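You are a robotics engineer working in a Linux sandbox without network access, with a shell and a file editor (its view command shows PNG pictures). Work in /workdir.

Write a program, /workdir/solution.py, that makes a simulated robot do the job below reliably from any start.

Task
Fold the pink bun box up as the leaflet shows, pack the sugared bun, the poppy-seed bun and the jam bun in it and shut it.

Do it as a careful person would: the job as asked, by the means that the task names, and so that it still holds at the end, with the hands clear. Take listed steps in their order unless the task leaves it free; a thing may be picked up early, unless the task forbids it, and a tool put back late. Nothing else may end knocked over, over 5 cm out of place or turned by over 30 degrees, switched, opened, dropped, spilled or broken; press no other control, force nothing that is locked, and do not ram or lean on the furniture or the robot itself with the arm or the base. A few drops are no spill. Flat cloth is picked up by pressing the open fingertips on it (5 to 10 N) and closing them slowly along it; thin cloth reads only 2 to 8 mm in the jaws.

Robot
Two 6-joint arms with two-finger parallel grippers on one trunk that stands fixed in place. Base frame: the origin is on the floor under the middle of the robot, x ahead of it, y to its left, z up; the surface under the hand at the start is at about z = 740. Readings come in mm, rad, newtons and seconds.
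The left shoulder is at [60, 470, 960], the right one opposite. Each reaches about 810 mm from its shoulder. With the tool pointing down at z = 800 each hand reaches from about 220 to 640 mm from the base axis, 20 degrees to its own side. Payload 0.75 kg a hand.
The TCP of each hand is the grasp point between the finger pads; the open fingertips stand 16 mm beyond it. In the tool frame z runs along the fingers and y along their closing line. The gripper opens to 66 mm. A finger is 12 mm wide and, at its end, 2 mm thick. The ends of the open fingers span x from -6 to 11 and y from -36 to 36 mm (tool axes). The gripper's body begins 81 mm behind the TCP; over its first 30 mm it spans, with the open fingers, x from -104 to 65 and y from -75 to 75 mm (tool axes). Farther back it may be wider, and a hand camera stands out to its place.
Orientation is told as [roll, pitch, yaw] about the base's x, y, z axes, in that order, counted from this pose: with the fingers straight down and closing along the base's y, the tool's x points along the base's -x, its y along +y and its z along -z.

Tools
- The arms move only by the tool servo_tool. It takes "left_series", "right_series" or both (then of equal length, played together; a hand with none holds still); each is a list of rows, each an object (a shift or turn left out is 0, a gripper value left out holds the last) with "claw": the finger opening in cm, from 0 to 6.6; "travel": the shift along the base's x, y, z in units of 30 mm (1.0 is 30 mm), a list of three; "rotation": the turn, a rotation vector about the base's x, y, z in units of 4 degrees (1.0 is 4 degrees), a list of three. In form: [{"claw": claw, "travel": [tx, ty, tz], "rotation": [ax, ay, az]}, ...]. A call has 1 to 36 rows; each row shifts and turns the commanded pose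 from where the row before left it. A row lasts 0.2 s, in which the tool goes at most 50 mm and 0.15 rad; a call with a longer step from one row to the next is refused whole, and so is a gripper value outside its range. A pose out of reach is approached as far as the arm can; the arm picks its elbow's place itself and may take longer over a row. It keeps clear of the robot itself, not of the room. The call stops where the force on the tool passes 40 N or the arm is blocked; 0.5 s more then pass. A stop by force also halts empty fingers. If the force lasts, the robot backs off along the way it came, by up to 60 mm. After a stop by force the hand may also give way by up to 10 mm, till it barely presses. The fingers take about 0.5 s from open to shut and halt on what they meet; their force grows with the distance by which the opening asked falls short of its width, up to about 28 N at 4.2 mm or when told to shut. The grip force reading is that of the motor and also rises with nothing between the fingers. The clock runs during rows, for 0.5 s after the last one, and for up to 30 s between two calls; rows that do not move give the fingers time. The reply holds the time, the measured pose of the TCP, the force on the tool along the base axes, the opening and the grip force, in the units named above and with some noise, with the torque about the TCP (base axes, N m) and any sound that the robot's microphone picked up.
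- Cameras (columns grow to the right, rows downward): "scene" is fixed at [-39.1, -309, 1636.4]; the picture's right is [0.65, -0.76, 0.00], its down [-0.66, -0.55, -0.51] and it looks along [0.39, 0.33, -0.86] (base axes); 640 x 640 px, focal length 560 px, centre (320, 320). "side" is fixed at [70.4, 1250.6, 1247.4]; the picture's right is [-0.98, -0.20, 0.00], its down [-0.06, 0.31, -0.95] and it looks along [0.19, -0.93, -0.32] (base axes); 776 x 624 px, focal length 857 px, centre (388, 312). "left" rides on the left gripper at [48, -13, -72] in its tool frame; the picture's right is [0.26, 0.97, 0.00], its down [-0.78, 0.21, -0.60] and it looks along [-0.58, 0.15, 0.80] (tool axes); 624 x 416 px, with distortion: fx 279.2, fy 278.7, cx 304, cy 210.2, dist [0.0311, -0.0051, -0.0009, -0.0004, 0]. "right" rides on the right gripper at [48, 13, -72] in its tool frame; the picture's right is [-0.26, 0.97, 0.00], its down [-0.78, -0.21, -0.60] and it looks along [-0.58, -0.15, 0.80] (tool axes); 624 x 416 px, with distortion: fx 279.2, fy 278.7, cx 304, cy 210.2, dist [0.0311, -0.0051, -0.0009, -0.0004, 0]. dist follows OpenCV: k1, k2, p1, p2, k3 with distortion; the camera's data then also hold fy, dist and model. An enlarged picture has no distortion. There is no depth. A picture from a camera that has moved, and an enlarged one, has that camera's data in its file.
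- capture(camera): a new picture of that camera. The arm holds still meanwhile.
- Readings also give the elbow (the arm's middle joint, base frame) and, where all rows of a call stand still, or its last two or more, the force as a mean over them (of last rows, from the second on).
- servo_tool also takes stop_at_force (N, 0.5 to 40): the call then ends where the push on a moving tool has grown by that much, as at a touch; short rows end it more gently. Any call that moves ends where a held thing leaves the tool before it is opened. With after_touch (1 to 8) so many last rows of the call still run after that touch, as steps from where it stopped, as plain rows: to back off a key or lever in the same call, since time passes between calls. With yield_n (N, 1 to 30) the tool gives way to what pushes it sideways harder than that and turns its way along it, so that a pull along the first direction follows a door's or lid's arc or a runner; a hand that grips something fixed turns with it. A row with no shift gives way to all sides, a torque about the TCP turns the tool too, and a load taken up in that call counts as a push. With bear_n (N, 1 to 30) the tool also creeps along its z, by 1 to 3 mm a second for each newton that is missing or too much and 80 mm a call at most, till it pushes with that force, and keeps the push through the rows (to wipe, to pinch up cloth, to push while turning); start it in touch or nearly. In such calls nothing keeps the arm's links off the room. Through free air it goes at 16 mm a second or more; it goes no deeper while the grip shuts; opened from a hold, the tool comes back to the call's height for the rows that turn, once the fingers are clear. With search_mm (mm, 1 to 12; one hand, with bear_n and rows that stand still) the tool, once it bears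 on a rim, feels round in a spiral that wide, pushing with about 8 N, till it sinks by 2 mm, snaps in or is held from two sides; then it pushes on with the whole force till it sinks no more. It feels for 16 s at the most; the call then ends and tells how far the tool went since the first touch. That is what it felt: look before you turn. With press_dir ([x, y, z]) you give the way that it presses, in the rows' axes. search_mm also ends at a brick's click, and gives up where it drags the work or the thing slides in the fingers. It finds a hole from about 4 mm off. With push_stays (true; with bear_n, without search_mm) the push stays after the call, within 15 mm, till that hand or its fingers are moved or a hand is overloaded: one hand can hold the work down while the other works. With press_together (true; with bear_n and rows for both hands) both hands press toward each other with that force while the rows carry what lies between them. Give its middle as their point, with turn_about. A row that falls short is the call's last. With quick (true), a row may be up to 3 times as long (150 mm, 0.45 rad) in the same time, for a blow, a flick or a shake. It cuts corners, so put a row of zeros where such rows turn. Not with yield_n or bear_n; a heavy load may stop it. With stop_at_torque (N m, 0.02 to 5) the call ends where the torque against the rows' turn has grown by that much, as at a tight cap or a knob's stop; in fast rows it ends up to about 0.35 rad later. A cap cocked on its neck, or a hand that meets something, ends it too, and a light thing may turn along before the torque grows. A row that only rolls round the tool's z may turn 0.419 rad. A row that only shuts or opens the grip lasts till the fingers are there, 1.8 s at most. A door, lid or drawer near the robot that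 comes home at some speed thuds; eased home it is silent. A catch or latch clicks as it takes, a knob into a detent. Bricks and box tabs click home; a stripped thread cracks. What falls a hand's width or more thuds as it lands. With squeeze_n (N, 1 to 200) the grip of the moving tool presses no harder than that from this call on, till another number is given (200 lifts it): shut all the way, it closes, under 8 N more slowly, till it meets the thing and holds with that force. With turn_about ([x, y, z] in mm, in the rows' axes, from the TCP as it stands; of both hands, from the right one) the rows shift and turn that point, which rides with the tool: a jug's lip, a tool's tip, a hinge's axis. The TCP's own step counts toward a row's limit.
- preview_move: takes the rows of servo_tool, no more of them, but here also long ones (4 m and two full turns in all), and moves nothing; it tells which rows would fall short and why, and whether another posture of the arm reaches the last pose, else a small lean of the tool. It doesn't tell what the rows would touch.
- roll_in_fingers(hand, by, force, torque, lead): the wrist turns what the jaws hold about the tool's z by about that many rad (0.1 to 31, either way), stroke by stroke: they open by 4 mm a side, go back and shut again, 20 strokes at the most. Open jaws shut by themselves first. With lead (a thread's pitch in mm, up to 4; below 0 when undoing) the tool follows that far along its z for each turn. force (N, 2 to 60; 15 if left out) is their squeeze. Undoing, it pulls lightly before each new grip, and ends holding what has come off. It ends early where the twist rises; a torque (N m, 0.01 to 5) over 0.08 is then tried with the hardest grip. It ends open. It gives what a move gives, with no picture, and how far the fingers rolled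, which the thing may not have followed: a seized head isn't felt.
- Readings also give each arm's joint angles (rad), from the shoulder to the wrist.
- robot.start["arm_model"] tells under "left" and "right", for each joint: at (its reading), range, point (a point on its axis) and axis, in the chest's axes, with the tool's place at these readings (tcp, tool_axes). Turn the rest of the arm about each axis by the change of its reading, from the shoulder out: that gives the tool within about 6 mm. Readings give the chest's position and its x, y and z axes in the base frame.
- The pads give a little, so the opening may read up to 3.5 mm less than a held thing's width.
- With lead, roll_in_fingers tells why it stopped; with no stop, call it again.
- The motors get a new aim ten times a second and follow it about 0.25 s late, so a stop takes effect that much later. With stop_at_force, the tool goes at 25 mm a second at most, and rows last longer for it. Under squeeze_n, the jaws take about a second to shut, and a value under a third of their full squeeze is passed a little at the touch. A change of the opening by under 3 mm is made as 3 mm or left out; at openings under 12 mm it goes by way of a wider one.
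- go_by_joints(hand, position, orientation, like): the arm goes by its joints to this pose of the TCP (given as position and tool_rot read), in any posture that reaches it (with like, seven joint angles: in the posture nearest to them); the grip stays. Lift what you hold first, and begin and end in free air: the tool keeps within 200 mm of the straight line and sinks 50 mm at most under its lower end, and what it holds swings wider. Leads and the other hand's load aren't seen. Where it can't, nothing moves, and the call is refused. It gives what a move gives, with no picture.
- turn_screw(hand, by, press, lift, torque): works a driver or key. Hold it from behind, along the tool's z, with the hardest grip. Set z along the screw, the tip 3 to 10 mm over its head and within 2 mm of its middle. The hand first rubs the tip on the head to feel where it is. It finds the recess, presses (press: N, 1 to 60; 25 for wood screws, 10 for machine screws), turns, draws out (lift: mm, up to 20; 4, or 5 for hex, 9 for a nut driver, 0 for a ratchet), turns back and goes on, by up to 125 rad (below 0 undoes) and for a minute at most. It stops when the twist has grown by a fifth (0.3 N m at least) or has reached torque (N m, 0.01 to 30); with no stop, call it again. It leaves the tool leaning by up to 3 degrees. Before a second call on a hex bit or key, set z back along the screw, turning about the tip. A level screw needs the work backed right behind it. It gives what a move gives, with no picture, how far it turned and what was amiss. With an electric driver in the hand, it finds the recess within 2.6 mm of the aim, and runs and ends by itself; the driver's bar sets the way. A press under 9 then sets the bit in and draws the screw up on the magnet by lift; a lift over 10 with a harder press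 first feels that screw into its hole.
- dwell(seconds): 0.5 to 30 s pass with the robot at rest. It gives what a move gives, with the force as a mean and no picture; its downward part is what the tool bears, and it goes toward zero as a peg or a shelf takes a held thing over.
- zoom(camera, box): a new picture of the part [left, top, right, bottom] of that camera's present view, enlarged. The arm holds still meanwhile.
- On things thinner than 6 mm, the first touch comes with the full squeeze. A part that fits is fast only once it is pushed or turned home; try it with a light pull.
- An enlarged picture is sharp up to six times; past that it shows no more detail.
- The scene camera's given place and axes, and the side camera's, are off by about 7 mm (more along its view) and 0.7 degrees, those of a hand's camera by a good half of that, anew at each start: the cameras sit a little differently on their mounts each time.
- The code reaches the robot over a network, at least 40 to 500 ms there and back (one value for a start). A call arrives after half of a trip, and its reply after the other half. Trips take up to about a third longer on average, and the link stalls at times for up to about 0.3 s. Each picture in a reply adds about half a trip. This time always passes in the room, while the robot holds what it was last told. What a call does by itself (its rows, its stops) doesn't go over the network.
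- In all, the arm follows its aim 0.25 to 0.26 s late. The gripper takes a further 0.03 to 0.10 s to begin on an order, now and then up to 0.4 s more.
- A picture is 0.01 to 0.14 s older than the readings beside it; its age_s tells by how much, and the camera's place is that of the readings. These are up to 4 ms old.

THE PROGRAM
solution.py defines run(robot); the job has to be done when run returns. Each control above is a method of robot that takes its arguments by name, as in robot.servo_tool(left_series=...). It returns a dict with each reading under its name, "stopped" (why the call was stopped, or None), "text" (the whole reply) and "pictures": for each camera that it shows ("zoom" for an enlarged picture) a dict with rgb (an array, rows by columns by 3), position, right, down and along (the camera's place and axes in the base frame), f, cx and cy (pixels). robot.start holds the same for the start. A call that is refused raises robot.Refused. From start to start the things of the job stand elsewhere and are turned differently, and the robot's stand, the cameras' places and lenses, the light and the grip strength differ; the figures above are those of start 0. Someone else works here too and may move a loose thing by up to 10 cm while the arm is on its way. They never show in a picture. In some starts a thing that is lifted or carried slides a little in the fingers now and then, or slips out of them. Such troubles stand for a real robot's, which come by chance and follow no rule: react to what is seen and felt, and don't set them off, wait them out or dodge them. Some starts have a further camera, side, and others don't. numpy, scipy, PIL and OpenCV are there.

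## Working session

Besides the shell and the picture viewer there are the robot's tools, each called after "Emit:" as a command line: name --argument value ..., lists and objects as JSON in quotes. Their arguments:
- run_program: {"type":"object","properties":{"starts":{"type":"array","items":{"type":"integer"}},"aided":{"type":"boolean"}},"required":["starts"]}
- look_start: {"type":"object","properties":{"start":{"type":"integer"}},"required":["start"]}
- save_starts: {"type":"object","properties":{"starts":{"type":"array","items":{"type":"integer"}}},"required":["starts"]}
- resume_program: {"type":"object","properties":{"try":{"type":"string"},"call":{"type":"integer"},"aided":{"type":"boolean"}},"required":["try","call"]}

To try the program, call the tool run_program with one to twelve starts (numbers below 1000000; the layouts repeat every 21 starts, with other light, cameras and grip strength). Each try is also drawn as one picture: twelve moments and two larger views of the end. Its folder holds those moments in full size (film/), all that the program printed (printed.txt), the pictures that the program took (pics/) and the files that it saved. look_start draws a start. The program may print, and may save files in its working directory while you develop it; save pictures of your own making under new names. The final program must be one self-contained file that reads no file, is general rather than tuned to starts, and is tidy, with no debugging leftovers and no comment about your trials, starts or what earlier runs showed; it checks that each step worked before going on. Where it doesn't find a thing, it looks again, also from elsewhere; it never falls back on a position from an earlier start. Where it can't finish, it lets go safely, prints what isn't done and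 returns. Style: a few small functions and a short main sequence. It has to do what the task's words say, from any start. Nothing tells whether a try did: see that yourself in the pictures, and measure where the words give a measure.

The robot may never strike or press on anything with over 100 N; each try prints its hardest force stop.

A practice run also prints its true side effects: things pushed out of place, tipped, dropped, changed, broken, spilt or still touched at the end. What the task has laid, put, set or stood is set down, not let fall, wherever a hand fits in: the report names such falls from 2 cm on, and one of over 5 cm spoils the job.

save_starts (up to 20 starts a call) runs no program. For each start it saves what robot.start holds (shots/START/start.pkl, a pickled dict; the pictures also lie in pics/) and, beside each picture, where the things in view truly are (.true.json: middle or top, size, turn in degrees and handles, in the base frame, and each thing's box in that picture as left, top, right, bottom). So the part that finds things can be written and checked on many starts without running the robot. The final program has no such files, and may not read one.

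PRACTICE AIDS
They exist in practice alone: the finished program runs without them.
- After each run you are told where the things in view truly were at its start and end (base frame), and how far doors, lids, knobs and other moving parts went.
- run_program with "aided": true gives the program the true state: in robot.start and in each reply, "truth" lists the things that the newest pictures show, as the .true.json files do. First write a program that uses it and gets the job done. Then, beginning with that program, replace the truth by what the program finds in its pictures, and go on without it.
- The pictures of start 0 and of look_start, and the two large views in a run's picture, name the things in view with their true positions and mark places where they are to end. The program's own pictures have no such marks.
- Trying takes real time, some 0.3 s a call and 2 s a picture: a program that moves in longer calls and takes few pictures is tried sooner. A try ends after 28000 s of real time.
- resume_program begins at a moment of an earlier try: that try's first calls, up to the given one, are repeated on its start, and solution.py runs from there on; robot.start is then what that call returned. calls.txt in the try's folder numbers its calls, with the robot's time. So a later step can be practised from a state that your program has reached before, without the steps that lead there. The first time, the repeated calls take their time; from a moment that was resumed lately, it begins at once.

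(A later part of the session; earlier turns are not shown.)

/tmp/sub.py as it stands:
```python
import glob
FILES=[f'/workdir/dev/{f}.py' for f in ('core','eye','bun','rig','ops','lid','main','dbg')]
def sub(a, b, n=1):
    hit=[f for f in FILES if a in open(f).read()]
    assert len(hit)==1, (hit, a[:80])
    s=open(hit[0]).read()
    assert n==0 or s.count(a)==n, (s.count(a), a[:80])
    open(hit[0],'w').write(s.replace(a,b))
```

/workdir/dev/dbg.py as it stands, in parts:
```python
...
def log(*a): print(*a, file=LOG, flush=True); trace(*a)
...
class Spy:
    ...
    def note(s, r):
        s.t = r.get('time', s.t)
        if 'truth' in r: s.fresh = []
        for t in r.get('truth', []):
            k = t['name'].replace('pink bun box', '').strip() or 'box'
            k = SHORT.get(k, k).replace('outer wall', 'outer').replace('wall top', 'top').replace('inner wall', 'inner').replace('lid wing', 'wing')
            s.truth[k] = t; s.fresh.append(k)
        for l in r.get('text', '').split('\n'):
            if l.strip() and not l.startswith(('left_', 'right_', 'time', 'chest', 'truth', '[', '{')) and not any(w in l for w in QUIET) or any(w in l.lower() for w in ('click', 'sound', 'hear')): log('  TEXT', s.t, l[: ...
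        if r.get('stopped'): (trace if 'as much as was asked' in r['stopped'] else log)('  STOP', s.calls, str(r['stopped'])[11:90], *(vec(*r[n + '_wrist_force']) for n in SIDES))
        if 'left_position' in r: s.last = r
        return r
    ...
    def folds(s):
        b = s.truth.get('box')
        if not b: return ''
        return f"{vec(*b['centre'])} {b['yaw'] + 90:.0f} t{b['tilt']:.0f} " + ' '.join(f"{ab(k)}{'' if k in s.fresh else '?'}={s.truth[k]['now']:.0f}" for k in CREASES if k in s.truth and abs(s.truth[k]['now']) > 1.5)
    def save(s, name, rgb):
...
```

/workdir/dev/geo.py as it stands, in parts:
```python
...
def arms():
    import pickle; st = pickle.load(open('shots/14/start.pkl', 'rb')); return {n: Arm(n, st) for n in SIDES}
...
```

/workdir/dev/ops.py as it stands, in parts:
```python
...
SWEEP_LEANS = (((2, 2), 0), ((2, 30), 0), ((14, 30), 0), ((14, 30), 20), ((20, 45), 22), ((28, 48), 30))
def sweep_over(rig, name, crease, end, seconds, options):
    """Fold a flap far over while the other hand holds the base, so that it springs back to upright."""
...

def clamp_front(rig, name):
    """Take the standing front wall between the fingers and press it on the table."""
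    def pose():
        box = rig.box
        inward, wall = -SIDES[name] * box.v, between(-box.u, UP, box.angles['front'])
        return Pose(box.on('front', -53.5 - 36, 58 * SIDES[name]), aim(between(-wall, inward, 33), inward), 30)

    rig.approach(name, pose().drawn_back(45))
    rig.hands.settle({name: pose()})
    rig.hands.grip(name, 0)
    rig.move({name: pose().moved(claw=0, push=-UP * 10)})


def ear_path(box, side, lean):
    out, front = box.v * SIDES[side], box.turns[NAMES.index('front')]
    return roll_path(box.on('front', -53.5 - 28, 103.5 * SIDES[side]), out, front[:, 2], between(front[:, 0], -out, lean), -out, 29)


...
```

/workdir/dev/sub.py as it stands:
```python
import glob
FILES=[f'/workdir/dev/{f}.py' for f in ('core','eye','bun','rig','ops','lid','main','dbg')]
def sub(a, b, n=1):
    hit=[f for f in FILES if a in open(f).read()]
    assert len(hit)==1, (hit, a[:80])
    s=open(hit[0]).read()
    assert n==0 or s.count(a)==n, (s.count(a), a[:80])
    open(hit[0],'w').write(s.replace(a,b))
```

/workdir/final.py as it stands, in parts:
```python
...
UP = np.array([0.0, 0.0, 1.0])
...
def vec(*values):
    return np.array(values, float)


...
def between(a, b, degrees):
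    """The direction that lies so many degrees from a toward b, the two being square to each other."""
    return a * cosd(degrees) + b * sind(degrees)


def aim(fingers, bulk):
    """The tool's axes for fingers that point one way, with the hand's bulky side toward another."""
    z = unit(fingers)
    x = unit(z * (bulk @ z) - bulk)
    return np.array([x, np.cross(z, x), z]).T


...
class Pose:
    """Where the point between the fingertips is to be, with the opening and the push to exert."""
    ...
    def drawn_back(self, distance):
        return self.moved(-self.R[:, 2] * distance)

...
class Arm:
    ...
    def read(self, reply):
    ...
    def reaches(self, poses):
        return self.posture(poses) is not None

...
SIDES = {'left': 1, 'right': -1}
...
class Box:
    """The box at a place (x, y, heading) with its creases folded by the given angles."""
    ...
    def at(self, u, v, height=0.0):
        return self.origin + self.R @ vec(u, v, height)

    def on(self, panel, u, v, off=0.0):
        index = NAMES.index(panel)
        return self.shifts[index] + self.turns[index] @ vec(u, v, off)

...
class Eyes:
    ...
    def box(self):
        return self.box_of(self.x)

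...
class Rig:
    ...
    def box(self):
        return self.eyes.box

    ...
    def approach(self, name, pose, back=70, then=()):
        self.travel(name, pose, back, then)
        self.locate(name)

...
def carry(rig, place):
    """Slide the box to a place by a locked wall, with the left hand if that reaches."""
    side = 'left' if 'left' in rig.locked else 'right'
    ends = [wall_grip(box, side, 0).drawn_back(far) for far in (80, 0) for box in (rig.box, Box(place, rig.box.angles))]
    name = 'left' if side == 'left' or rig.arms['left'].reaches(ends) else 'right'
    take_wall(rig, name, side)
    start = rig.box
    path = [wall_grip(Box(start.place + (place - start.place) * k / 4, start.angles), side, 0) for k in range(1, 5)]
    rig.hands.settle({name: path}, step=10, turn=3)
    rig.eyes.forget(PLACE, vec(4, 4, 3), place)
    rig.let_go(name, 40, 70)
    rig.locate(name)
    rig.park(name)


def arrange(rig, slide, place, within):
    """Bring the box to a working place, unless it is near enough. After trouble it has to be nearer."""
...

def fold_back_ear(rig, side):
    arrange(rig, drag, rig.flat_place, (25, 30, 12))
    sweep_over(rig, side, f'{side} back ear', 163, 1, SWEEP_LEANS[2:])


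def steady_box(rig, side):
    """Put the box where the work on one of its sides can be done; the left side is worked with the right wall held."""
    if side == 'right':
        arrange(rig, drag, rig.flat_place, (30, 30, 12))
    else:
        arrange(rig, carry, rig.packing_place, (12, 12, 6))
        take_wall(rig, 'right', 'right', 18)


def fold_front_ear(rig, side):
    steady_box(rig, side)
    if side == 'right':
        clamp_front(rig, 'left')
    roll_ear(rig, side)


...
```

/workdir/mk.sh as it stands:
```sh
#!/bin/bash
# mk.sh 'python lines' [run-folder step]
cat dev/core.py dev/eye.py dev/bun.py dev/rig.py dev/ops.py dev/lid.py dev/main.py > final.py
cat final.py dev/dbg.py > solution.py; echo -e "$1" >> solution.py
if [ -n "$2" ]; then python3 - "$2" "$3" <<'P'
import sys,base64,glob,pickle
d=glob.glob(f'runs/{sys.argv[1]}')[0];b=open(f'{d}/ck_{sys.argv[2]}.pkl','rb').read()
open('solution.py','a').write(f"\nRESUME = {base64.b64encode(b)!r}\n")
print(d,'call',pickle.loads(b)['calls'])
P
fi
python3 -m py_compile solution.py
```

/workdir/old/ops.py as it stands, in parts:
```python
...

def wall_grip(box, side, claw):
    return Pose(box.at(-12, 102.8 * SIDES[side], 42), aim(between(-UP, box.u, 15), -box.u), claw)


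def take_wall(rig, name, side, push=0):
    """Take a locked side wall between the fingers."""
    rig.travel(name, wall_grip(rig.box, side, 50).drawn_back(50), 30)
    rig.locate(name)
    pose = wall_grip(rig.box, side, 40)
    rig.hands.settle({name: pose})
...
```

```bash
cd /workdir && cat > /tmp/e.py <<'E'
exec(open('/workdir/dev/sub.py').read())
sub('''def wall_grip(box, side, claw):
    """The pose in which a hand has a locked side wall between its fingers."""
    return Pose(box.at(-12, 102.8 * SIDES[side], 42), aim(between(-UP, box.u, 15), -box.u), claw)


def take_wall(rig, name, side, push=0):
    rig.approach(name, wall_grip(rig.box, side, 50).drawn_back(50), 30)
    pose = wall_grip(rig.box, side, 40)
''','''def wall_grip(box, wall, claw):
    """The pose in which a hand has the standing front wall or a locked side wall between its fingers."""
    if wall == 'front':
        down = between(box.u, -UP, box.angles['front'])
        return Pose(box.on('front', -53.5 - 36, 58), aim(between(down, -box.v, 33), -box.v), claw)
    return Pose(box.at(-12, 102.8 * SIDES[wall], 42), aim(between(-UP, box.u, 15), -box.u), claw)


def take_wall(rig, name, wall, push=0):
    rig.approach(name, wall_grip(rig.box, wall, 50).drawn_back(50), 30)
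    pose = wall_grip(rig.box, wall, 36)
''')
sub('''    """Slide the box to a place by a locked wall, with the left hand if that reaches."""
    side = 'left' if 'left' in rig.locked else 'right'
    ends = [wall_grip(box, side, 0).drawn_back(far) for far in (80, 0) for box in (rig.box, Box(place, rig.box.angles))]
    name = 'left' if side == 'left' or rig.arms['left'].reaches(ends) else 'right'
    take_wall(rig, name, side)
    start = rig.box
    path = [wall_grip(Box(start.place + (place - start.place) * k / 4, start.angles), side, 0) for k in range(1, 5)]
''','''    """Slide the box to a place by a wall, with the left hand if that reaches."""
    wall = min(rig.locked, default='front')
    ends = [wall_grip(box, wall, 0).drawn_back(far) for far in (80, 0) for box in (rig.box, Box(place, rig.box.angles))]
    name = 'left' if wall != 'right' or rig.arms['left'].reaches(ends) else 'right'
    take_wall(rig, name, wall)
    start = rig.box
    path = [wall_grip(Box(start.place + (place - start.place) * k / 4, start.angles), wall, 0) for k in range(1, 5)]
''')
s=open('/workdir/dev/ops.py').read()
a=s.index('def clamp_front'); b=s.index('def ear_path')
open('/workdir/dev/ops.py','w').write(s[:a]+s[b:])
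sub("clamp_front(rig, 'left')","take_wall(rig, 'left', 'front', 10)")
sub('''def fold_back_ear(rig, side):
    arrange(rig, drag, rig.flat_place, (25, 30, 12))
    sweep_over(rig, side, f'{side} back ear', 163, 1, SWEEP_LEANS[2:])


def steady_box(rig, side):
    """Put the box where the work on one of its sides can be done; the left side is worked with the right wall held."""
    if side == 'right':
        arrange(rig, drag, rig.flat_place, (30, 30, 12))
    else:
        arrange(rig, carry, rig.packing_place, (12, 12, 6))
        take_wall(rig, 'right', 'right', 18)
''','''def steady_box(rig, side):
    """Put the box where the work on one of its sides can be done; the left side is worked with the right wall held."""
    if side == 'right':
        arrange(rig, carry, np.maximum(rig.flat_place, (360, 196, 0)), (17, 14, 6))
    else:
        arrange(rig, carry, rig.packing_place, (12, 12, 6))
        take_wall(rig, 'right', 'right', 18)


def fold_back_ear(rig, side):
    steady_box(rig, 'right')
    sweep_over(rig, side, f'{side} back ear', 163, 1, SWEEP_LEANS[2:])
''')
sub("        return f\"{vec(*b['centre'])}","        return f\"{vec(*b['centre'])}")
sub('''        if 'truth' in r: s.fresh = []
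        for t in r.get('truth', []):
''','''        if 'truth' in r: s.fresh = []
        for t in r.get('truth', []):
            if t['name'] in ('bun platter', 'sugared bun', 'poppy-seed bun', 'jam bun') and t['name'] in s.truth and np.linalg.norm(vec(*t['centre']) - s.truth[t['name']]['centre']) > 3 and (t['name'] == 'bun platter' or s.calls < 550): log('  MOVED', s.calls, t['name'], vec(*s.truth[t['name']]['centre']), vec(*t['centre']))
''')
E
python3 /tmp/e.py; ./mk.sh 'MAX_TROUBLES = 6'; python3 - <<'E'
for n in (110,111,112,113,114,115,116,117,118,119,120,121): print(n,n%21,end='; ')
E
```

```text
110 5; 111 6; 112 7; 113 8; 114 9; 115 10; 116 11; 117 12; 118 13; 119 14; 120 15; 121 16; 
```

Emit:
run_program --starts '[115,116,124,108,105,106,109,110]' --aided true

```text
start 115: the program ran to its end; ended at 1696 s after 895 calls; force stops 0; side effects: none; picture: runs/092_start115/film.png
truly, at the start (base frame, mm): pink bun box middle [320.0, 189.0, 741.0], turned -112.0 degrees; sugared bun middle [425.0, -266.0, 762.0], turned -126.0 degrees; pink bun box inside top [324.0, 188.0, 742.0], turned -112.0 degrees; poppy-seed bun middle [357.0, -216.0, 762.0], turned -56.0 degrees; jam bun middle [289.0, -165.0, 762.0], turned 14.0 degrees; bun platter middle [357.0, -216.0, 745.0], turned 54.0 degrees; pink bun box right outer wall middle [269.0, 62.0, 741.0], turned to -0.0 degrees (shut 90.0, open 0.0); pink bun box right front ear middle [196.0, 103.0, 741.0], turned to -0.0 degrees (shut 90.0, open 0.0); pink bun box right wall top middle [256.0, 31.0, 741.0], turned to 0.0 degrees (shut 90.0, open 0.0); pink bun box front wall middle [242.0, 221.0, 741.0], turned to 0.0 degrees (shut 90.0, open 0.0); pink bun box right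 back ear middle [349.0, 41.0, 741.0], turned to 0.0 degrees (shut 90.0, open 0.0); pink bun box right inner wall middle [244.0, 1.0, 741.0], turned to 0.0 degrees (shut 90.0, open 0.0); pink bun box back wall middle [399.0, 158.0, 741.0], turned to -0.0 degrees (shut 90.0, open 0.0); pink bun box right lid wing middle [432.0, 14.0, 741.0], turned to 0.0 degrees (shut 90.0, open 0.0); pink bun box lid middle [476.0, 126.0, 741.0], turned to -0.0 degrees (shut 90.0, open 0.0); pink bun box left front ear middle [291.0, 338.0, 741.0], turned to -0.0 degrees (shut 90.0, open 0.0)
truly, at the end (base frame, mm): pink bun box middle [354.0, 58.0, 741.0], turned -101.0 degrees; sugared bun middle [384.0, 111.0, 754.0], turned -138.0 degrees; pink bun box inside top [358.0, 57.0, 742.0], turned -101.0 degrees; poppy-seed bun middle [361.0, -5.0, 754.0], turned -68.0 degrees; jam bun middle [357.0, 57.0, 754.0], turned 60.0 degrees; kefir jar lid middle [370.0, -482.0, 747.0], turned 90.0 degrees; kefir jar lid middle [370.0, -560.0, 747.0], turned 90.0 degrees; kefir jar lid middle [452.0, -482.0, 747.0], turned 90.0 degrees; pink bun box left wall top middle [374.0, 160.0, 803.0], turned to 88.1 degrees (shut 90.0, open 0.0); bun platter middle [357.0, -216.0, 745.0], turned 54.0 degrees; checked towel middle [319.0, 622.0, 760.0], its own corners [[288.0, 691.0, 741.0], [412.0, 642.0, 741.0], [434.0, 547.0, 741.0], [216.0, 602.0, 742.0]], 22% lying open; pink bun box left front ear middle [344.0, 165.0, 771.0], turned to 89.5 degrees (shut 90.0, open 0.0); pink bun box left outer wall middle [374.0, 162.0, 772.0], turned to 89.6 degrees (shut 90.0, open 0.0); pink bun box left inner wall middle [373.0, 157.0, 773.0], turned to 91.2 degrees (shut 90.0, open 0.0); kefir jar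 lid middle [452.0, -560.0, 747.0], turned 90.0 degrees; pink bun box left lid wing middle [372.0, 151.0, 778.0], turned to 96.6 degrees (shut 90.0, open 0.0)
truly, parts that move: pink bun box right outer wall turns from 90 (shut) to 0 (open) degrees: -0 at the start, -0.1 to 90.5 on the way, 89.6 at the end; pink bun box right front ear turns from 90 (shut) to 0 (open) degrees: -0 at the start, -25.1 to 169.5 on the way, 89.5 at the end; pink bun box right wall top turns from 90 (shut) to 0 (open) degrees: 0 at the start, -1.9 to 93.3 on the way, 90.9 at the end; pink bun box front wall turns from 90 (shut) to 0 (open) degrees: 0 at the start, 0 to 149 on the way, 89.4 at the end; pink bun box right back ear turns from 90 (shut) to 0 (open) degrees: 0 at the start, 0 to 170.4 on the way, 89.5 at the end; pink bun box right inner wall turns from 90 (shut) to 0 (open) degrees: 0 at the start, -0.1 to 155.8 on the way, 88.5 at the end; pink bun box back wall turns from 90 (shut) to 0 (open) degrees: -0 at the start, -0.1 to 91.2 on the way, 90.8 at the end; pink bun box right lid wing turns from 90 (shut) to 0 (open) degrees: 0 at the start, 0 to 172 on the way, 103.2 at the end

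start 116: the program ran to its end; ended at 1817 s after 1033 calls; force stops 1, the hardest at 40 N; side effects: none; picture: runs/092_start116/film.png
truly, at the start (base frame, mm): pink bun box middle [328.0, 246.0, 741.0], turned -99.0 degrees; sugared bun middle [493.0, -21.0, 762.0], turned 63.0 degrees; pink bun box inside top [332.0, 246.0, 742.0], turned -99.0 degrees; poppy-seed bun middle [569.0, -60.0, 762.0], turned 133.0 degrees; jam bun middle [645.0, -99.0, 762.0], turned -157.0 degrees; kefir jar lid middle [420.0, -588.0, 747.0], turned 90.0 degrees; kefir maker middle [450.0, -760.0, 767.0], turned -90.0 degrees; kefir jar lid middle [502.0, -588.0, 747.0], turned 90.0 degrees; kefir jar lid middle [420.0, -510.0, 747.0], turned 90.0 degrees; pink bun box back wall middle [412.0, 234.0, 741.0], turned to -0.0 degrees (shut 90.0, open 0.0); pink bun box front wall middle [245.0, 259.0, 741.0], turned to 0.0 degrees (shut 90.0, open 0.0); kefir jar lid middle [502.0, -510.0, 747.0], turned 90.0 degrees; pink bun box right outer wall middle [308.0, 111.0, 741.0], turned to -0.0 degrees (shut 90.0, open 0.0); pink bun box right back ear middle [391.0, 108.0, 741.0], turned to 0.0 degrees (shut 90.0, open 0.0); pink bun box left outer wall middle [348.0, 382.0, 741.0], turned to -0.0 degrees (shut 90.0, open 0.0); pink bun box left back ear middle [429.0, 359.0, 741.0], turned to 0.0 degrees (shut 90.0, open 0.0)
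truly, at the end (base frame, mm): pink bun box middle [354.0, 57.0, 741.0], turned -93.0 degrees; sugared bun middle [381.0, 118.0, 754.0], turned 47.0 degrees; pink bun box inside top [358.0, 56.0, 742.0], turned -93.0 degrees; poppy-seed bun middle [369.0, -2.0, 754.0], turned 109.0 degrees; jam bun middle [352.0, 58.0, 754.0], turned 178.0 degrees; kefir jar lid middle [420.0, -432.0, 747.0], turned 90.0 degrees; kefir jar lid middle [420.0, -510.0, 747.0], turned 90.0 degrees; pink bun box left wall top middle [360.0, 160.0, 803.0], turned to 89.0 degrees (shut 90.0, open 0.0); pink bun box left front ear middle [330.0, 162.0, 771.0], turned to 89.5 degrees (shut 90.0, open 0.0); kefir jar lid middle [502.0, -432.0, 747.0], turned 90.0 degrees; pink bun box left outer wall middle [360.0, 162.0, 772.0], turned to 89.6 degrees (shut 90.0, open 0.0); pink bun box left inner wall middle [360.0, 157.0, 773.0], turned to 90.3 degrees (shut 90.0, open 0.0); pink bun box left lid wing middle [359.0, 151.0, 778.0], turned to 96.0 degrees (shut 90.0, open 0.0); kefir jar lid middle [420.0, -588.0, 747.0], turned 90.0 degrees; pink bun box left back ear middle [389.0, 158.0, 770.0], turned to 89.5 degrees (shut 90.0, open 0.0); kefir jar lid middle [502.0, -510.0, 747.0], turned 90.0 degrees
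truly, parts that move: pink bun box back wall turns from 90 (shut) to 0 (open) degrees: -0 at the start, -0.2 to 91.2 on the way, 91.1 at the end; pink bun box front wall turns from 90 (shut) to 0 (open) degrees: 0 at the start, 0 to 151.8 on the way, 89.3 at the end; pink bun box right outer wall turns from 90 (shut) to 0 (open) degrees: -0 at the start, -0.2 to 90.4 on the way, 89.6 at the end; pink bun box right back ear turns from 90 (shut) to 0 (open) degrees: 0 at the start, 0 to 167.3 on the way, 89.5 at the end; pink bun box left outer wall turns from 90 (shut) to 0 (open) degrees: -0 at the start, -1.1 to 90.4 on the way, 89.6 at the end; pink bun box left back ear turns from 90 (shut) to 0 (open) degrees: 0 at the start, 0 to 166.1 on the way, 89.5 at the end; pink bun box right front ear turns from 90 (shut) to 0 (open) degrees: -0 at the start, -34.6 to 171.6 on the way, 89.5 at the end; pink bun box right wall top turns from 90 (shut) to 0 (open) degrees: 0 at the start, -0.7 to 91.2 on the way, 88.5 at the end

start 124: the program ran to its end; ended at 1081 s after 549 calls; force stops 1, the hardest at 40 N; side effects: none; picture: runs/092_start124/film.png
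truly, at the start (base frame, mm): pink bun box middle [432.0, 194.0, 741.0], turned -78.0 degrees; sugared bun middle [607.0, -232.0, 762.0], turned 172.0 degrees; pink bun box inside top [436.0, 195.0, 742.0], turned -78.0 degrees; poppy-seed bun middle [619.0, -148.0, 762.0], turned -118.0 degrees; jam bun middle [631.0, -64.0, 762.0], turned -48.0 degrees; pink bun box front wall middle [349.0, 176.0, 741.0], turned to 0.0 degrees (shut 90.0, open 0.0); pink bun box right front ear middle [377.0, 52.0, 741.0], turned to -0.0 degrees (shut 90.0, open 0.0); pink bun box right inner wall middle [475.0, -5.0, 741.0], turned to 0.0 degrees (shut 90.0, open 0.0); pink bun box left front ear middle [324.0, 301.0, 741.0], turned to -0.0 degrees (shut 90.0, open 0.0); pink bun box right wall top middle [468.0, 27.0, 741.0], turned to 0.0 degrees (shut 90.0, open 0.0); pink bun box right outer wall middle [461.0, 60.0, 741.0], turned to -0.0 degrees (shut 90.0, open 0.0); pink bun box left outer wall middle [403.0, 328.0, 741.0], turned to -0.0 degrees (shut 90.0, open 0.0); pink bun box back wall middle [514.0, 212.0, 741.0], turned to -0.0 degrees (shut 90.0, open 0.0); pink bun box left wall top middle [396.0, 360.0, 741.0], turned to 0.0 degrees (shut 90.0, open 0.0); bun platter middle [619.0, -148.0, 745.0], turned -8.0 degrees; pink bun box right back ear middle [539.0, 87.0, 741.0], turned to 0.0 degrees (shut 90.0, open 0.0)
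truly, at the end (base frame, mm): pink bun box middle [370.0, 179.0, 779.0], turned -70.0 degrees; sugared bun middle [607.0, -232.0, 762.0], turned 172.0 degrees; pink bun box inside top [373.0, 180.0, 777.0], turned -70.0 degrees; poppy-seed bun middle [619.0, -148.0, 762.0], turned -118.0 degrees; jam bun middle [631.0, -64.0, 762.0], turned -48.0 degrees; pink bun box left front ear middle [303.0, 289.0, 846.0], turned to -14.0 degrees (shut 90.0, open 0.0); pink bun box left inner wall middle [302.0, 371.0, 780.0], turned to 0.1 degrees (shut 90.0, open 0.0); pink bun box left wall top middle [313.0, 340.0, 780.0], turned to 0.1 degrees (shut 90.0, open 0.0); pink bun box left outer wall middle [324.0, 308.0, 780.0], turned to 0.4 degrees (shut 90.0, open 0.0); pink bun box front wall middle [350.0, 172.0, 844.0], turned to 77.3 degrees (shut 90.0, open 0.0); pink bun box left back ear middle [397.0, 299.0, 765.0], turned to 88.8 degrees (shut 90.0, open 0.0); pink bun box left lid wing middle [473.0, 344.0, 741.0], turned to 0.2 degrees (shut 90.0, open 0.0); kefir jar lid middle [520.0, -482.0, 747.0], turned 90.0 degrees; pink bun box back wall middle [434.0, 202.0, 741.0], turned to 45.9 degrees (shut 90.0, open 0.0); pink bun box right front ear middle [403.0, 81.0, 830.0], turned to 89.0 degrees (shut 90.0, open 0.0); checked towel middle [469.0, 622.0, 760.0], its own corners [[439.0, 691.0, 741.0], [563.0, 641.0, 741.0], [585.0, 547.0, 741.0], [366.0, 602.0, 742.0]], 22% lying open
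truly, parts that move: pink bun box front wall turns from 90 (shut) to 0 (open) degrees: 0 at the start, 0 to 151 on the way, 77.3 at the end; pink bun box right front ear turns from 90 (shut) to 0 (open) degrees: -0 at the start, -30.4 to 172 on the way, 89 at the end; pink bun box right inner wall turns from 90 (shut) to 0 (open) degrees: 0 at the start, -0.3 to 155.8 on the way, 87.9 at the end; pink bun box left front ear turns from 90 (shut) to 0 (open) degrees: -0 at the start, -30.4 to -0 on the way, -14 at the end; pink bun box right wall top turns from 90 (shut) to 0 (open) degrees: 0 at the start, -0.3 to 31.8 on the way, 13.3 at the end; pink bun box right outer wall turns from 90 (shut) to 0 (open) degrees: -0 at the start, -0.2 to 90.8 on the way, 51 at the end; pink bun box left outer wall turns from 90 (shut) to 0 (open) degrees: -0 at the start, -0.1 to 0.4 on the way, 0.4 at the end; pink bun box back wall turns from 90 (shut) to 0 (open) degrees: -0 at the start, -0.5 to 89.4 on the way, 45.9 at the end

start 108: the program ran to its end; ended at 904 s after 530 calls; force stops 0; side effects: bb box left inner is still touched; picture: runs/092_start108/film.png
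truly, at the start (base frame, mm): pink bun box middle [382.0, 265.0, 741.0], turned -87.0 degrees; sugared bun middle [379.0, -98.0, 762.0], turned 72.0 degrees; pink bun box inside top [386.0, 265.0, 742.0], turned -87.0 degrees; poppy-seed bun middle [460.0, -123.0, 762.0], turned 142.0 degrees; jam bun middle [541.0, -149.0, 762.0], turned -148.0 degrees; pink bun box front wall middle [298.0, 261.0, 741.0], turned to 0.0 degrees (shut 90.0, open 0.0); pink bun box right outer wall middle [388.0, 128.0, 741.0], turned to -0.0 degrees (shut 90.0, open 0.0); pink bun box back wall middle [466.0, 269.0, 741.0], turned to -0.0 degrees (shut 90.0, open 0.0); pink bun box right front ear middle [305.0, 134.0, 741.0], turned to -0.0 degrees (shut 90.0, open 0.0); pink bun box right back ear middle [471.0, 142.0, 741.0], turned to 0.0 degrees (shut 90.0, open 0.0); pink bun box right wall top middle [390.0, 95.0, 741.0], turned to 0.0 degrees (shut 90.0, open 0.0); pink bun box right inner wall middle [391.0, 62.0, 741.0], turned to 0.0 degrees (shut 90.0, open 0.0); pink bun box lid middle [549.0, 273.0, 741.0], turned to -0.0 degrees (shut 90.0, open 0.0); pink bun box left outer wall middle [375.0, 402.0, 741.0], turned to -0.0 degrees (shut 90.0, open 0.0); pink bun box right lid wing middle [556.0, 153.0, 741.0], turned to 0.0 degrees (shut 90.0, open 0.0); pink bun box left front ear middle [293.0, 388.0, 741.0], turned to -0.0 degrees (shut 90.0, open 0.0)
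truly, at the end (base frame, mm): pink bun box middle [327.0, 215.0, 757.0], turned -58.0 degrees; sugared bun middle [379.0, -98.0, 762.0], turned 72.0 degrees; pink bun box inside top [330.0, 217.0, 757.0], turned -58.0 degrees; poppy-seed bun middle [460.0, -123.0, 762.0], turned 142.0 degrees; jam bun middle [541.0, -149.0, 762.0], turned -148.0 degrees; pink bun box left front ear middle [213.0, 293.0, 803.0], turned to -9.6 degrees (shut 90.0, open 0.0); pink bun box left back ear middle [330.0, 339.0, 775.0], turned to 89.8 degrees (shut 90.0, open 0.0); pink bun box left lid wing middle [396.0, 400.0, 788.0], turned to 0.4 degrees (shut 90.0, open 0.0); pink bun box left wall top middle [237.0, 359.0, 758.0], turned to -0.6 degrees (shut 90.0, open 0.0); pink bun box left inner wall middle [219.0, 387.0, 757.0], turned to -0.4 degrees (shut 90.0, open 0.0); pink bun box left outer wall middle [254.0, 331.0, 757.0], turned to 0.3 degrees (shut 90.0, open 0.0); pink bun box front wall middle [284.0, 188.0, 804.0], turned to 72.2 degrees (shut 90.0, open 0.0); kefir jar lid middle [420.0, -432.0, 747.0], turned 90.0 degrees; pink bun box lid middle [459.0, 297.0, 787.0], turned to -1.3 degrees (shut 90.0, open 0.0); pink bun box tuck flap middle [521.0, 336.0, 819.0], turned to -0.0 degrees (shut 90.0, open 0.0); kefir jar lid middle [420.0, -510.0, 747.0], turned 90.0 degrees
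truly, parts that move: pink bun box front wall turns from 90 (shut) to 0 (open) degrees: 0 at the start, 0 to 150.3 on the way, 72.2 at the end; pink bun box right outer wall turns from 90 (shut) to 0 (open) degrees: -0 at the start, -0.2 to 90.5 on the way, 51 at the end; pink bun box back wall turns from 90 (shut) to 0 (open) degrees: -0 at the start, -0.2 to 90.2 on the way, 42.4 at the end; pink bun box right front ear turns from 90 (shut) to 0 (open) degrees: -0 at the start, -32.6 to 172 on the way, 87.9 at the end; pink bun box right back ear turns from 90 (shut) to 0 (open) degrees: 0 at the start, 0 to 169.9 on the way, 77.5 at the end; pink bun box right wall top turns from 90 (shut) to 0 (open) degrees: 0 at the start, -0.6 to 37.9 on the way, 17.6 at the end; pink bun box right inner wall turns from 90 (shut) to 0 (open) degrees: 0 at the start, -0.2 to 156 on the way, 81.5 at the end; pink bun box lid turns from 90 (shut) to 0 (open) degrees: -0 at the start, -2 to 0.6 on the way, -1.3 at the end

start 105: the program ran to its end; ended at 1450 s after 753 calls; force stops 0; side effects: none; picture: runs/092_start105/film.png
truly, at the start (base frame, mm): pink bun box middle [282.0, 163.0, 741.0], turned -104.0 degrees; sugared bun middle [297.0, -202.0, 762.0], turned 97.0 degrees; pink bun box inside top [286.0, 162.0, 742.0], turned -104.0 degrees; poppy-seed bun middle [381.0, -192.0, 762.0], turned 167.0 degrees; jam bun middle [465.0, -182.0, 762.0], turned -123.0 degrees; bun platter middle [381.0, -192.0, 745.0], turned -83.0 degrees; pink bun box back wall middle [364.0, 142.0, 741.0], turned to -0.0 degrees (shut 90.0, open 0.0); pink bun box right back ear middle [332.0, 19.0, 741.0], turned to 0.0 degrees (shut 90.0, open 0.0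); pink bun box right lid wing middle [417.0, 5.0, 741.0], turned to 0.0 degrees (shut 90.0, open 0.0); pink bun box right outer wall middle [249.0, 30.0, 741.0], turned to -0.0 degrees (shut 90.0, open 0.0); pink bun box lid middle [445.0, 122.0, 741.0], turned to -0.0 degrees (shut 90.0, open 0.0); pink bun box right inner wall middle [233.0, -35.0, 741.0], turned to 0.0 degrees (shut 90.0, open 0.0); pink bun box right wall top middle [241.0, -3.0, 741.0], turned to 0.0 degrees (shut 90.0, open 0.0); pink bun box front wall middle [200.0, 183.0, 741.0], turned to 0.0 degrees (shut 90.0, open 0.0); pink bun box right front ear middle [171.0, 59.0, 741.0], turned to -0.0 degrees (shut 90.0, open 0.0); pink bun box left back ear middle [393.0, 266.0, 741.0], turned to 0.0 degrees (shut 90.0, open 0.0)
truly, at the end (base frame, mm): pink bun box middle [347.0, 55.0, 741.0], turned -93.0 degrees; sugared bun middle [368.0, 111.0, 754.0], turned 56.0 degrees; pink bun box inside top [351.0, 55.0, 742.0], turned -93.0 degrees; poppy-seed bun middle [361.0, -6.0, 754.0], turned 157.0 degrees; jam bun middle [345.0, 55.0, 754.0], turned -147.0 degrees; kefir jar lid middle [370.0, -482.0, 747.0], turned 90.0 degrees; kefir jar lid middle [370.0, -560.0, 747.0], turned 90.0 degrees; kefir jar lid middle [452.0, -482.0, 747.0], turned 90.0 degrees; pink bun box left wall top middle [352.0, 159.0, 803.0], turned to 88.9 degrees (shut 90.0, open 0.0); checked towel middle [319.0, 622.0, 760.0], its own corners [[288.0, 691.0, 741.0], [412.0, 642.0, 741.0], [434.0, 547.0, 741.0], [216.0, 602.0, 742.0]], 22% lying open; pink bun box left front ear middle [322.0, 160.0, 771.0], turned to 89.5 degrees (shut 90.0, open 0.0); pink bun box left outer wall middle [353.0, 161.0, 772.0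], turned to 89.6 degrees (shut 90.0, open 0.0); pink bun box left inner wall middle [352.0, 156.0, 773.0], turned to 90.5 degrees (shut 90.0, open 0.0); bun platter middle [381.0, -192.0, 745.0], turned -83.0 degrees; pink bun box left lid wing middle [352.0, 149.0, 778.0], turned to 98.0 degrees (shut 90.0, open 0.0); kefir jar lid middle [452.0, -560.0, 747.0], turned 90.0 degrees
truly, parts that move: pink bun box back wall turns from 90 (shut) to 0 (open) degrees: -0 at the start, -0.1 to 91.2 on the way, 91.1 at the end; pink bun box right back ear turns from 90 (shut) to 0 (open) degrees: 0 at the start, 0 to 166.4 on the way, 89.5 at the end; pink bun box right lid wing turns from 90 (shut) to 0 (open) degrees: 0 at the start, 0 to 172 on the way, 102.3 at the end; pink bun box right outer wall turns from 90 (shut) to 0 (open) degrees: -0 at the start, -0.1 to 90.4 on the way, 89.6 at the end; pink bun box lid turns from 90 (shut) to 0 (open) degrees: -0 at the start, -5.2 to 91.1 on the way, 91.1 at the end; pink bun box right inner wall turns from 90 (shut) to 0 (open) degrees: 0 at the start, -0.7 to 155.8 on the way, 90.4 at the end; pink bun box right wall top turns from 90 (shut) to 0 (open) degrees: 0 at the start, -0.5 to 92.8 on the way, 88.9 at the end; pink bun box front wall turns from 90 (shut) to 0 (open) degrees: 0 at the start, 0 to 146.8 on the way, 89.3 at the end

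start 106: the program ran to its end; ended at 1862 s after 967 calls; force stops 0; side effects: none; picture: runs/092_start106/film.png
truly, at the start (base frame, mm): pink bun box middle [366.0, 112.0, 741.0], turned -69.0 degrees; sugared bun middle [385.0, -185.0, 762.0], turned 82.0 degrees; pink bun box inside top [370.0, 114.0, 742.0], turned -69.0 degrees; poppy-seed bun middle [469.0, -197.0, 762.0], turned 152.0 degrees; jam bun middle [553.0, -209.0, 762.0], turned -138.0 degrees; pink bun box back wall middle [445.0, 143.0, 741.0], turned to -0.0 degrees (shut 90.0, open 0.0); pink bun box left back ear middle [398.0, 260.0, 741.0], turned to 0.0 degrees (shut 90.0, open 0.0); pink bun box left outer wall middle [317.0, 240.0, 741.0], turned to -0.0 degrees (shut 90.0, open 0.0); pink bun box front wall middle [287.0, 82.0, 741.0], turned to 0.0 degrees (shut 90.0, open 0.0); pink bun box left wall top middle [305.0, 271.0, 741.0], turned to 0.0 degrees (shut 90.0, open 0.0); pink bun box lid middle [523.0, 172.0, 741.0], turned to -0.0 degrees (shut 90.0, open 0.0); bun platter middle [469.0, -197.0, 745.0], turned -98.0 degrees; pink bun box left front ear middle [243.0, 201.0, 741.0], turned to -0.0 degrees (shut 90.0, open 0.0); pink bun box left lid wing middle [481.0, 285.0, 741.0], turned to 0.0 degrees (shut 90.0, open 0.0); pink bun box left inner wall middle [293.0, 302.0, 741.0], turned to 0.0 degrees (shut 90.0, open 0.0); pink bun box right back ear middle [489.0, 23.0, 741.0], turned to 0.0 degrees (shut 90.0, open 0.0)
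truly, at the end (base frame, mm): pink bun box middle [356.0, 54.0, 741.0], turned -97.0 degrees; sugared bun middle [384.0, 109.0, 754.0], turned 71.0 degrees; pink bun box inside top [360.0, 54.0, 742.0], turned -97.0 degrees; poppy-seed bun middle [368.0, -8.0, 754.0], turned 142.0 degrees; jam bun middle [359.0, 55.0, 754.0], turned -147.0 degrees; checked towel middle [369.0, 572.0, 760.0], its own corners [[339.0, 641.0, 741.0], [463.0, 591.0, 741.0], [485.0, 497.0, 741.0], [266.0, 552.0, 742.0]], 22% lying open; kefir jar lid middle [420.0, -532.0, 747.0], turned 90.0 degrees; pink bun box left wall top middle [368.0, 157.0, 803.0], turned to 86.0 degrees (shut 90.0, open 0.0); pink bun box left front ear middle [338.0, 160.0, 771.0], turned to 89.5 degrees (shut 90.0, open 0.0); pink bun box left outer wall middle [369.0, 159.0, 772.0], turned to 89.6 degrees (shut 90.0, open 0.0); pink bun box left inner wall middle [368.0, 154.0, 773.0], turned to 93.3 degrees (shut 90.0, open 0.0); pink bun box left lid wing middle [367.0, 148.0, 778.0], turned to 96.0 degrees (shut 90.0, open 0.0); pink bun box left back ear middle [397.0, 153.0, 770.0], turned to 89.5 degrees (shut 90.0, open 0.0); kefir jar lid middle [420.0, -610.0, 747.0], turned 90.0 degrees; kefir jar lid middle [502.0, -532.0, 747.0], turned 90.0 degrees; bun platter middle [469.0, -197.0, 745.0], turned -98.0 degrees
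truly, parts that move: pink bun box back wall turns from 90 (shut) to 0 (open) degrees: -0 at the start, -0.1 to 91.2 on the way, 91.2 at the end; pink bun box left back ear turns from 90 (shut) to 0 (open) degrees: 0 at the start, 0 to 170.3 on the way, 89.5 at the end; pink bun box left outer wall turns from 90 (shut) to 0 (open) degrees: -0 at the start, -0.2 to 90.5 on the way, 89.6 at the end; pink bun box front wall turns from 90 (shut) to 0 (open) degrees: 0 at the start, 0 to 149.4 on the way, 89.2 at the end; pink bun box left wall top turns from 90 (shut) to 0 (open) degrees: 0 at the start, -0.2 to 87.6 on the way, 86 at the end; pink bun box lid turns from 90 (shut) to 0 (open) degrees: -0 at the start, -4.8 to 91.1 on the way, 91.1 at the end; pink bun box left front ear turns from 90 (shut) to 0 (open) degrees: -0 at the start, -27.7 to 171.3 on the way, 89.5 at the end; pink bun box left lid wing turns from 90 (shut) to 0 (open) degrees: 0 at the start, 0 to 166.6 on the way, 96 at the end

start 109: the program ran to its end; ended at 1575 s after 915 calls; force stops 0; side effects: none; picture: runs/092_start109/film.png
truly, at the start (base frame, mm): pink bun box middle [337.0, 69.0, 741.0], turned -129.0 degrees; sugared bun middle [573.0, -305.0, 762.0], turned -120.0 degrees; pink bun box inside top [340.0, 67.0, 742.0], turned -129.0 degrees; poppy-seed bun middle [499.0, -263.0, 762.0], turned -50.0 degrees; jam bun middle [426.0, -220.0, 762.0], turned 20.0 degrees; bun platter middle [499.0, -263.0, 745.0], turned 60.0 degrees; pink bun box back wall middle [403.0, 17.0, 741.0], turned to -0.0 degrees (shut 90.0, open 0.0); pink bun box front wall middle [271.0, 122.0, 741.0], turned to -0.0 degrees (shut 90.0, open 0.0); pink bun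 box right back ear middle [322.0, -81.0, 741.0], turned to -0.0 degrees (shut 90.0, open 0.0); pink bun box right outer wall middle [251.0, -38.0, 741.0], turned to -0.0 degrees (shut 90.0, open 0.0); pink bun box right lid wing middle [393.0, -130.0, 741.0], turned to -0.0 degrees (shut 90.0, open 0.0); pink bun box lid middle [468.0, -35.0, 741.0], turned to 0.0 degrees (shut 90.0, open 0.0); pink bun box left back ear middle [480.0, 117.0, 741.0], turned to -0.0 degrees (shut 90.0, open 0.0); pink bun box left outer wall middle [422.0, 177.0, 741.0], turned to -0.0 degrees (shut 90.0, open 0.0); pink bun box right front ear middle [193.0, 22.0, 741.0], turned to -0.0 degrees (shut 90.0, open 0.0); pink bun box right wall top middle [230.0, -64.0, 741.0], turned to 0.0 degrees (shut 90.0, open 0.0)
truly, at the end (base frame, mm): pink bun box middle [361.0, 54.0, 741.0], turned -93.0 degrees; sugared bun middle [382.0, 112.0, 754.0], turned -130.0 degrees; pink bun box inside top [365.0, 54.0, 742.0], turned -93.0 degrees; poppy-seed bun middle [375.0, -5.0, 754.0], turned -58.0 degrees; jam bun middle [360.0, 54.0, 754.0], turned 15.0 degrees; checked towel middle [319.0, 521.0, 760.0], its own corners [[289.0, 591.0, 741.0], [413.0, 541.0, 741.0], [440.0, 452.0, 741.0], [216.0, 502.0, 742.0]], 23% lying open; pink bun box left wall top middle [366.0, 158.0, 803.0], turned to 91.8 degrees (shut 90.0, open 0.0); kefir jar lid middle [370.0, -582.0, 747.0], turned 90.0 degrees; pink bun box left front ear middle [336.0, 159.0, 771.0], turned to 89.5 degrees (shut 90.0, open 0.0); pink bun box left outer wall middle [366.0, 160.0, 772.0], turned to 89.6 degrees (shut 90.0, open 0.0); pink bun box left inner wall middle [366.0, 155.0, 772.0], turned to 87.5 degrees (shut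 90.0, open 0.0); pink bun box left lid wing middle [365.0, 149.0, 778.0], turned to 96.6 degrees (shut 90.0, open 0.0); pink bun box left back ear middle [395.0, 156.0, 770.0], turned to 89.5 degrees (shut 90.0, open 0.0); kefir jar lid middle [452.0, -582.0, 747.0], turned 90.0 degrees; bun platter middle [499.0, -263.0, 745.0], turned 60.0 degrees; kefir jar lid middle [370.0, -660.0, 747.0], turned 90.0 degrees
truly, parts that move: pink bun box back wall turns from 90 (shut) to 0 (open) degrees: -0 at the start, -0.2 to 91.2 on the way, 91.1 at the end; pink bun box front wall turns from 90 (shut) to 0 (open) degrees: -0 at the start, -0 to 149.2 on the way, 89.2 at the end; pink bun box right back ear turns from 90 (shut) to 0 (open) degrees: -0 at the start, -0 to 170.3 on the way, 89.5 at the end; pink bun box right outer wall turns from 90 (shut) to 0 (open) degrees: -0 at the start, -0.2 to 90.5 on the way, 89.6 at the end; pink bun box right lid wing turns from 90 (shut) to 0 (open) degrees: -0 at the start, -0 to 172 on the way, 103.2 at the end; pink bun box lid turns from 90 (shut) to 0 (open) degrees: 0 at the start, -6 to 91.1 on the way, 91.1 at the end; pink bun box left back ear turns from 90 (shut) to 0 (open) degrees: -0 at the start, -0 to 169.5 on the way, 89.5 at the end; pink bun box left outer wall turns from 90 (shut) to 0 (open) degrees: -0 at the start, -0.4 to 90.6 on the way, 89.6 at the end

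start 110: the program ran to its end; ended at 1548 s after 929 calls; force stops 0; side effects: none; picture: runs/092_start110/film.png
truly, at the start (base frame, mm): pink bun box middle [301.0, 163.0, 741.0], turned -117.0 degrees; sugared bun middle [413.0, -176.0, 762.0], turned 8.0 degrees; pink bun box inside top [305.0, 161.0, 742.0], turned -117.0 degrees; poppy-seed bun middle [426.0, -260.0, 762.0], turned 78.0 degrees; jam bun middle [438.0, -344.0, 762.0], turned 148.0 degrees; bun platter middle [426.0, -260.0, 745.0], turned -172.0 degrees; pink bun box back wall middle [377.0, 125.0, 741.0], turned to -0.0 degrees (shut 90.0, open 0.0); pink bun box right back ear middle [318.0, 12.0, 741.0], turned to 0.0 degrees (shut 90.0, open 0.0); pink bun box lid middle [451.0, 87.0, 741.0], turned to -0.0 degrees (shut 90.0, open 0.0); pink bun box right outer wall middle [239.0, 41.0, 741.0], turned to -0.0 degrees (shut 90.0, open 0.0); pink bun box front wall middle [226.0, 201.0, 741.0], turned to 0.0 degrees (shut 90.0, open 0.0); pink bun box right lid wing middle [397.0, -21.0, 741.0], turned to 0.0 degrees (shut 90.0, open 0.0); pink bun box left back ear middle [433.0, 239.0, 741.0], turned to 0.0 degrees (shut 90.0, open 0.0); pink bun box right wall top middle [224.0, 11.0, 741.0], turned to 0.0 degrees (shut 90.0, open 0.0); pink bun box left outer wall middle [363.0, 285.0, 741.0], turned to -0.0 degrees (shut 90.0, open 0.0); pink bun box right front ear middle [170.0, 87.0, 741.0], turned to -0.0 degrees (shut 90.0, open 0.0)
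truly, at the end (base frame, mm): pink bun box middle [353.0, 62.0, 741.0], turned -95.0 degrees; sugared bun middle [381.0, 123.0, 754.0], turned -5.0 degrees; pink bun box inside top [357.0, 61.0, 742.0], turned -95.0 degrees; poppy-seed bun middle [367.0, 3.0, 754.0], turned 82.0 degrees; jam bun middle [357.0, 62.0, 754.0], turned 141.0 degrees; kefir jar lid middle [370.0, -532.0, 747.0], turned 90.0 degrees; checked towel middle [319.0, 572.0, 760.0], its own corners [[289.0, 641.0, 741.0], [413.0, 591.0, 741.0], [435.0, 497.0, 741.0], [216.0, 552.0, 742.0]], 22% lying open; pink bun box left wall top middle [361.0, 165.0, 803.0], turned to 87.3 degrees (shut 90.0, open 0.0); pink bun box left front ear middle [331.0, 167.0, 771.0], turned to 89.5 degrees (shut 90.0, open 0.0); pink bun box left outer wall middle [362.0, 167.0, 772.0], turned to 89.6 degrees (shut 90.0, open 0.0); bun platter middle [426.0, -260.0, 745.0], turned -172.0 degrees; kefir jar lid middle [452.0, -532.0, 747.0], turned 90.0 degrees; pink bun box left lid wing middle [361.0, 157.0, 778.0], turned to 95.6 degrees (shut 90.0, open 0.0); pink bun box left inner wall middle [361.0, 162.0, 773.0], turned to 92.0 degrees (shut 90.0, open 0.0); kefir jar lid middle [370.0, -610.0, 747.0], turned 90.0 degrees; pink bun box left back ear middle [391.0, 163.0, 770.0], turned to 89.5 degrees (shut 90.0, open 0.0)
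truly, parts that move: pink bun box back wall turns from 90 (shut) to 0 (open) degrees: -0 at the start, -0.1 to 91.2 on the way, 90.8 at the end; pink bun box right back ear turns from 90 (shut) to 0 (open) degrees: 0 at the start, 0 to 171.9 on the way, 89.5 at the end; pink bun box lid turns from 90 (shut) to 0 (open) degrees: -0 at the start, -4.2 to 91.5 on the way, 91.5 at the end; pink bun box right outer wall turns from 90 (shut) to 0 (open) degrees: -0 at the start, -0.2 to 90.4 on the way, 89.6 at the end; pink bun box front wall turns from 90 (shut) to 0 (open) degrees: 0 at the start, 0 to 148.4 on the way, 89.4 at the end; pink bun box right lid wing turns from 90 (shut) to 0 (open) degrees: 0 at the start, 0 to 172 on the way, 103.2 at the end; pink bun box left back ear turns from 90 (shut) to 0 (open) degrees: 0 at the start, 0 to 169.4 on the way, 89.5 at the end; pink bun box right wall top turns from 90 (shut) to 0 (open) degrees: 0 at the start, -0.4 to 90.9 on the way, 88.9 at the end
```

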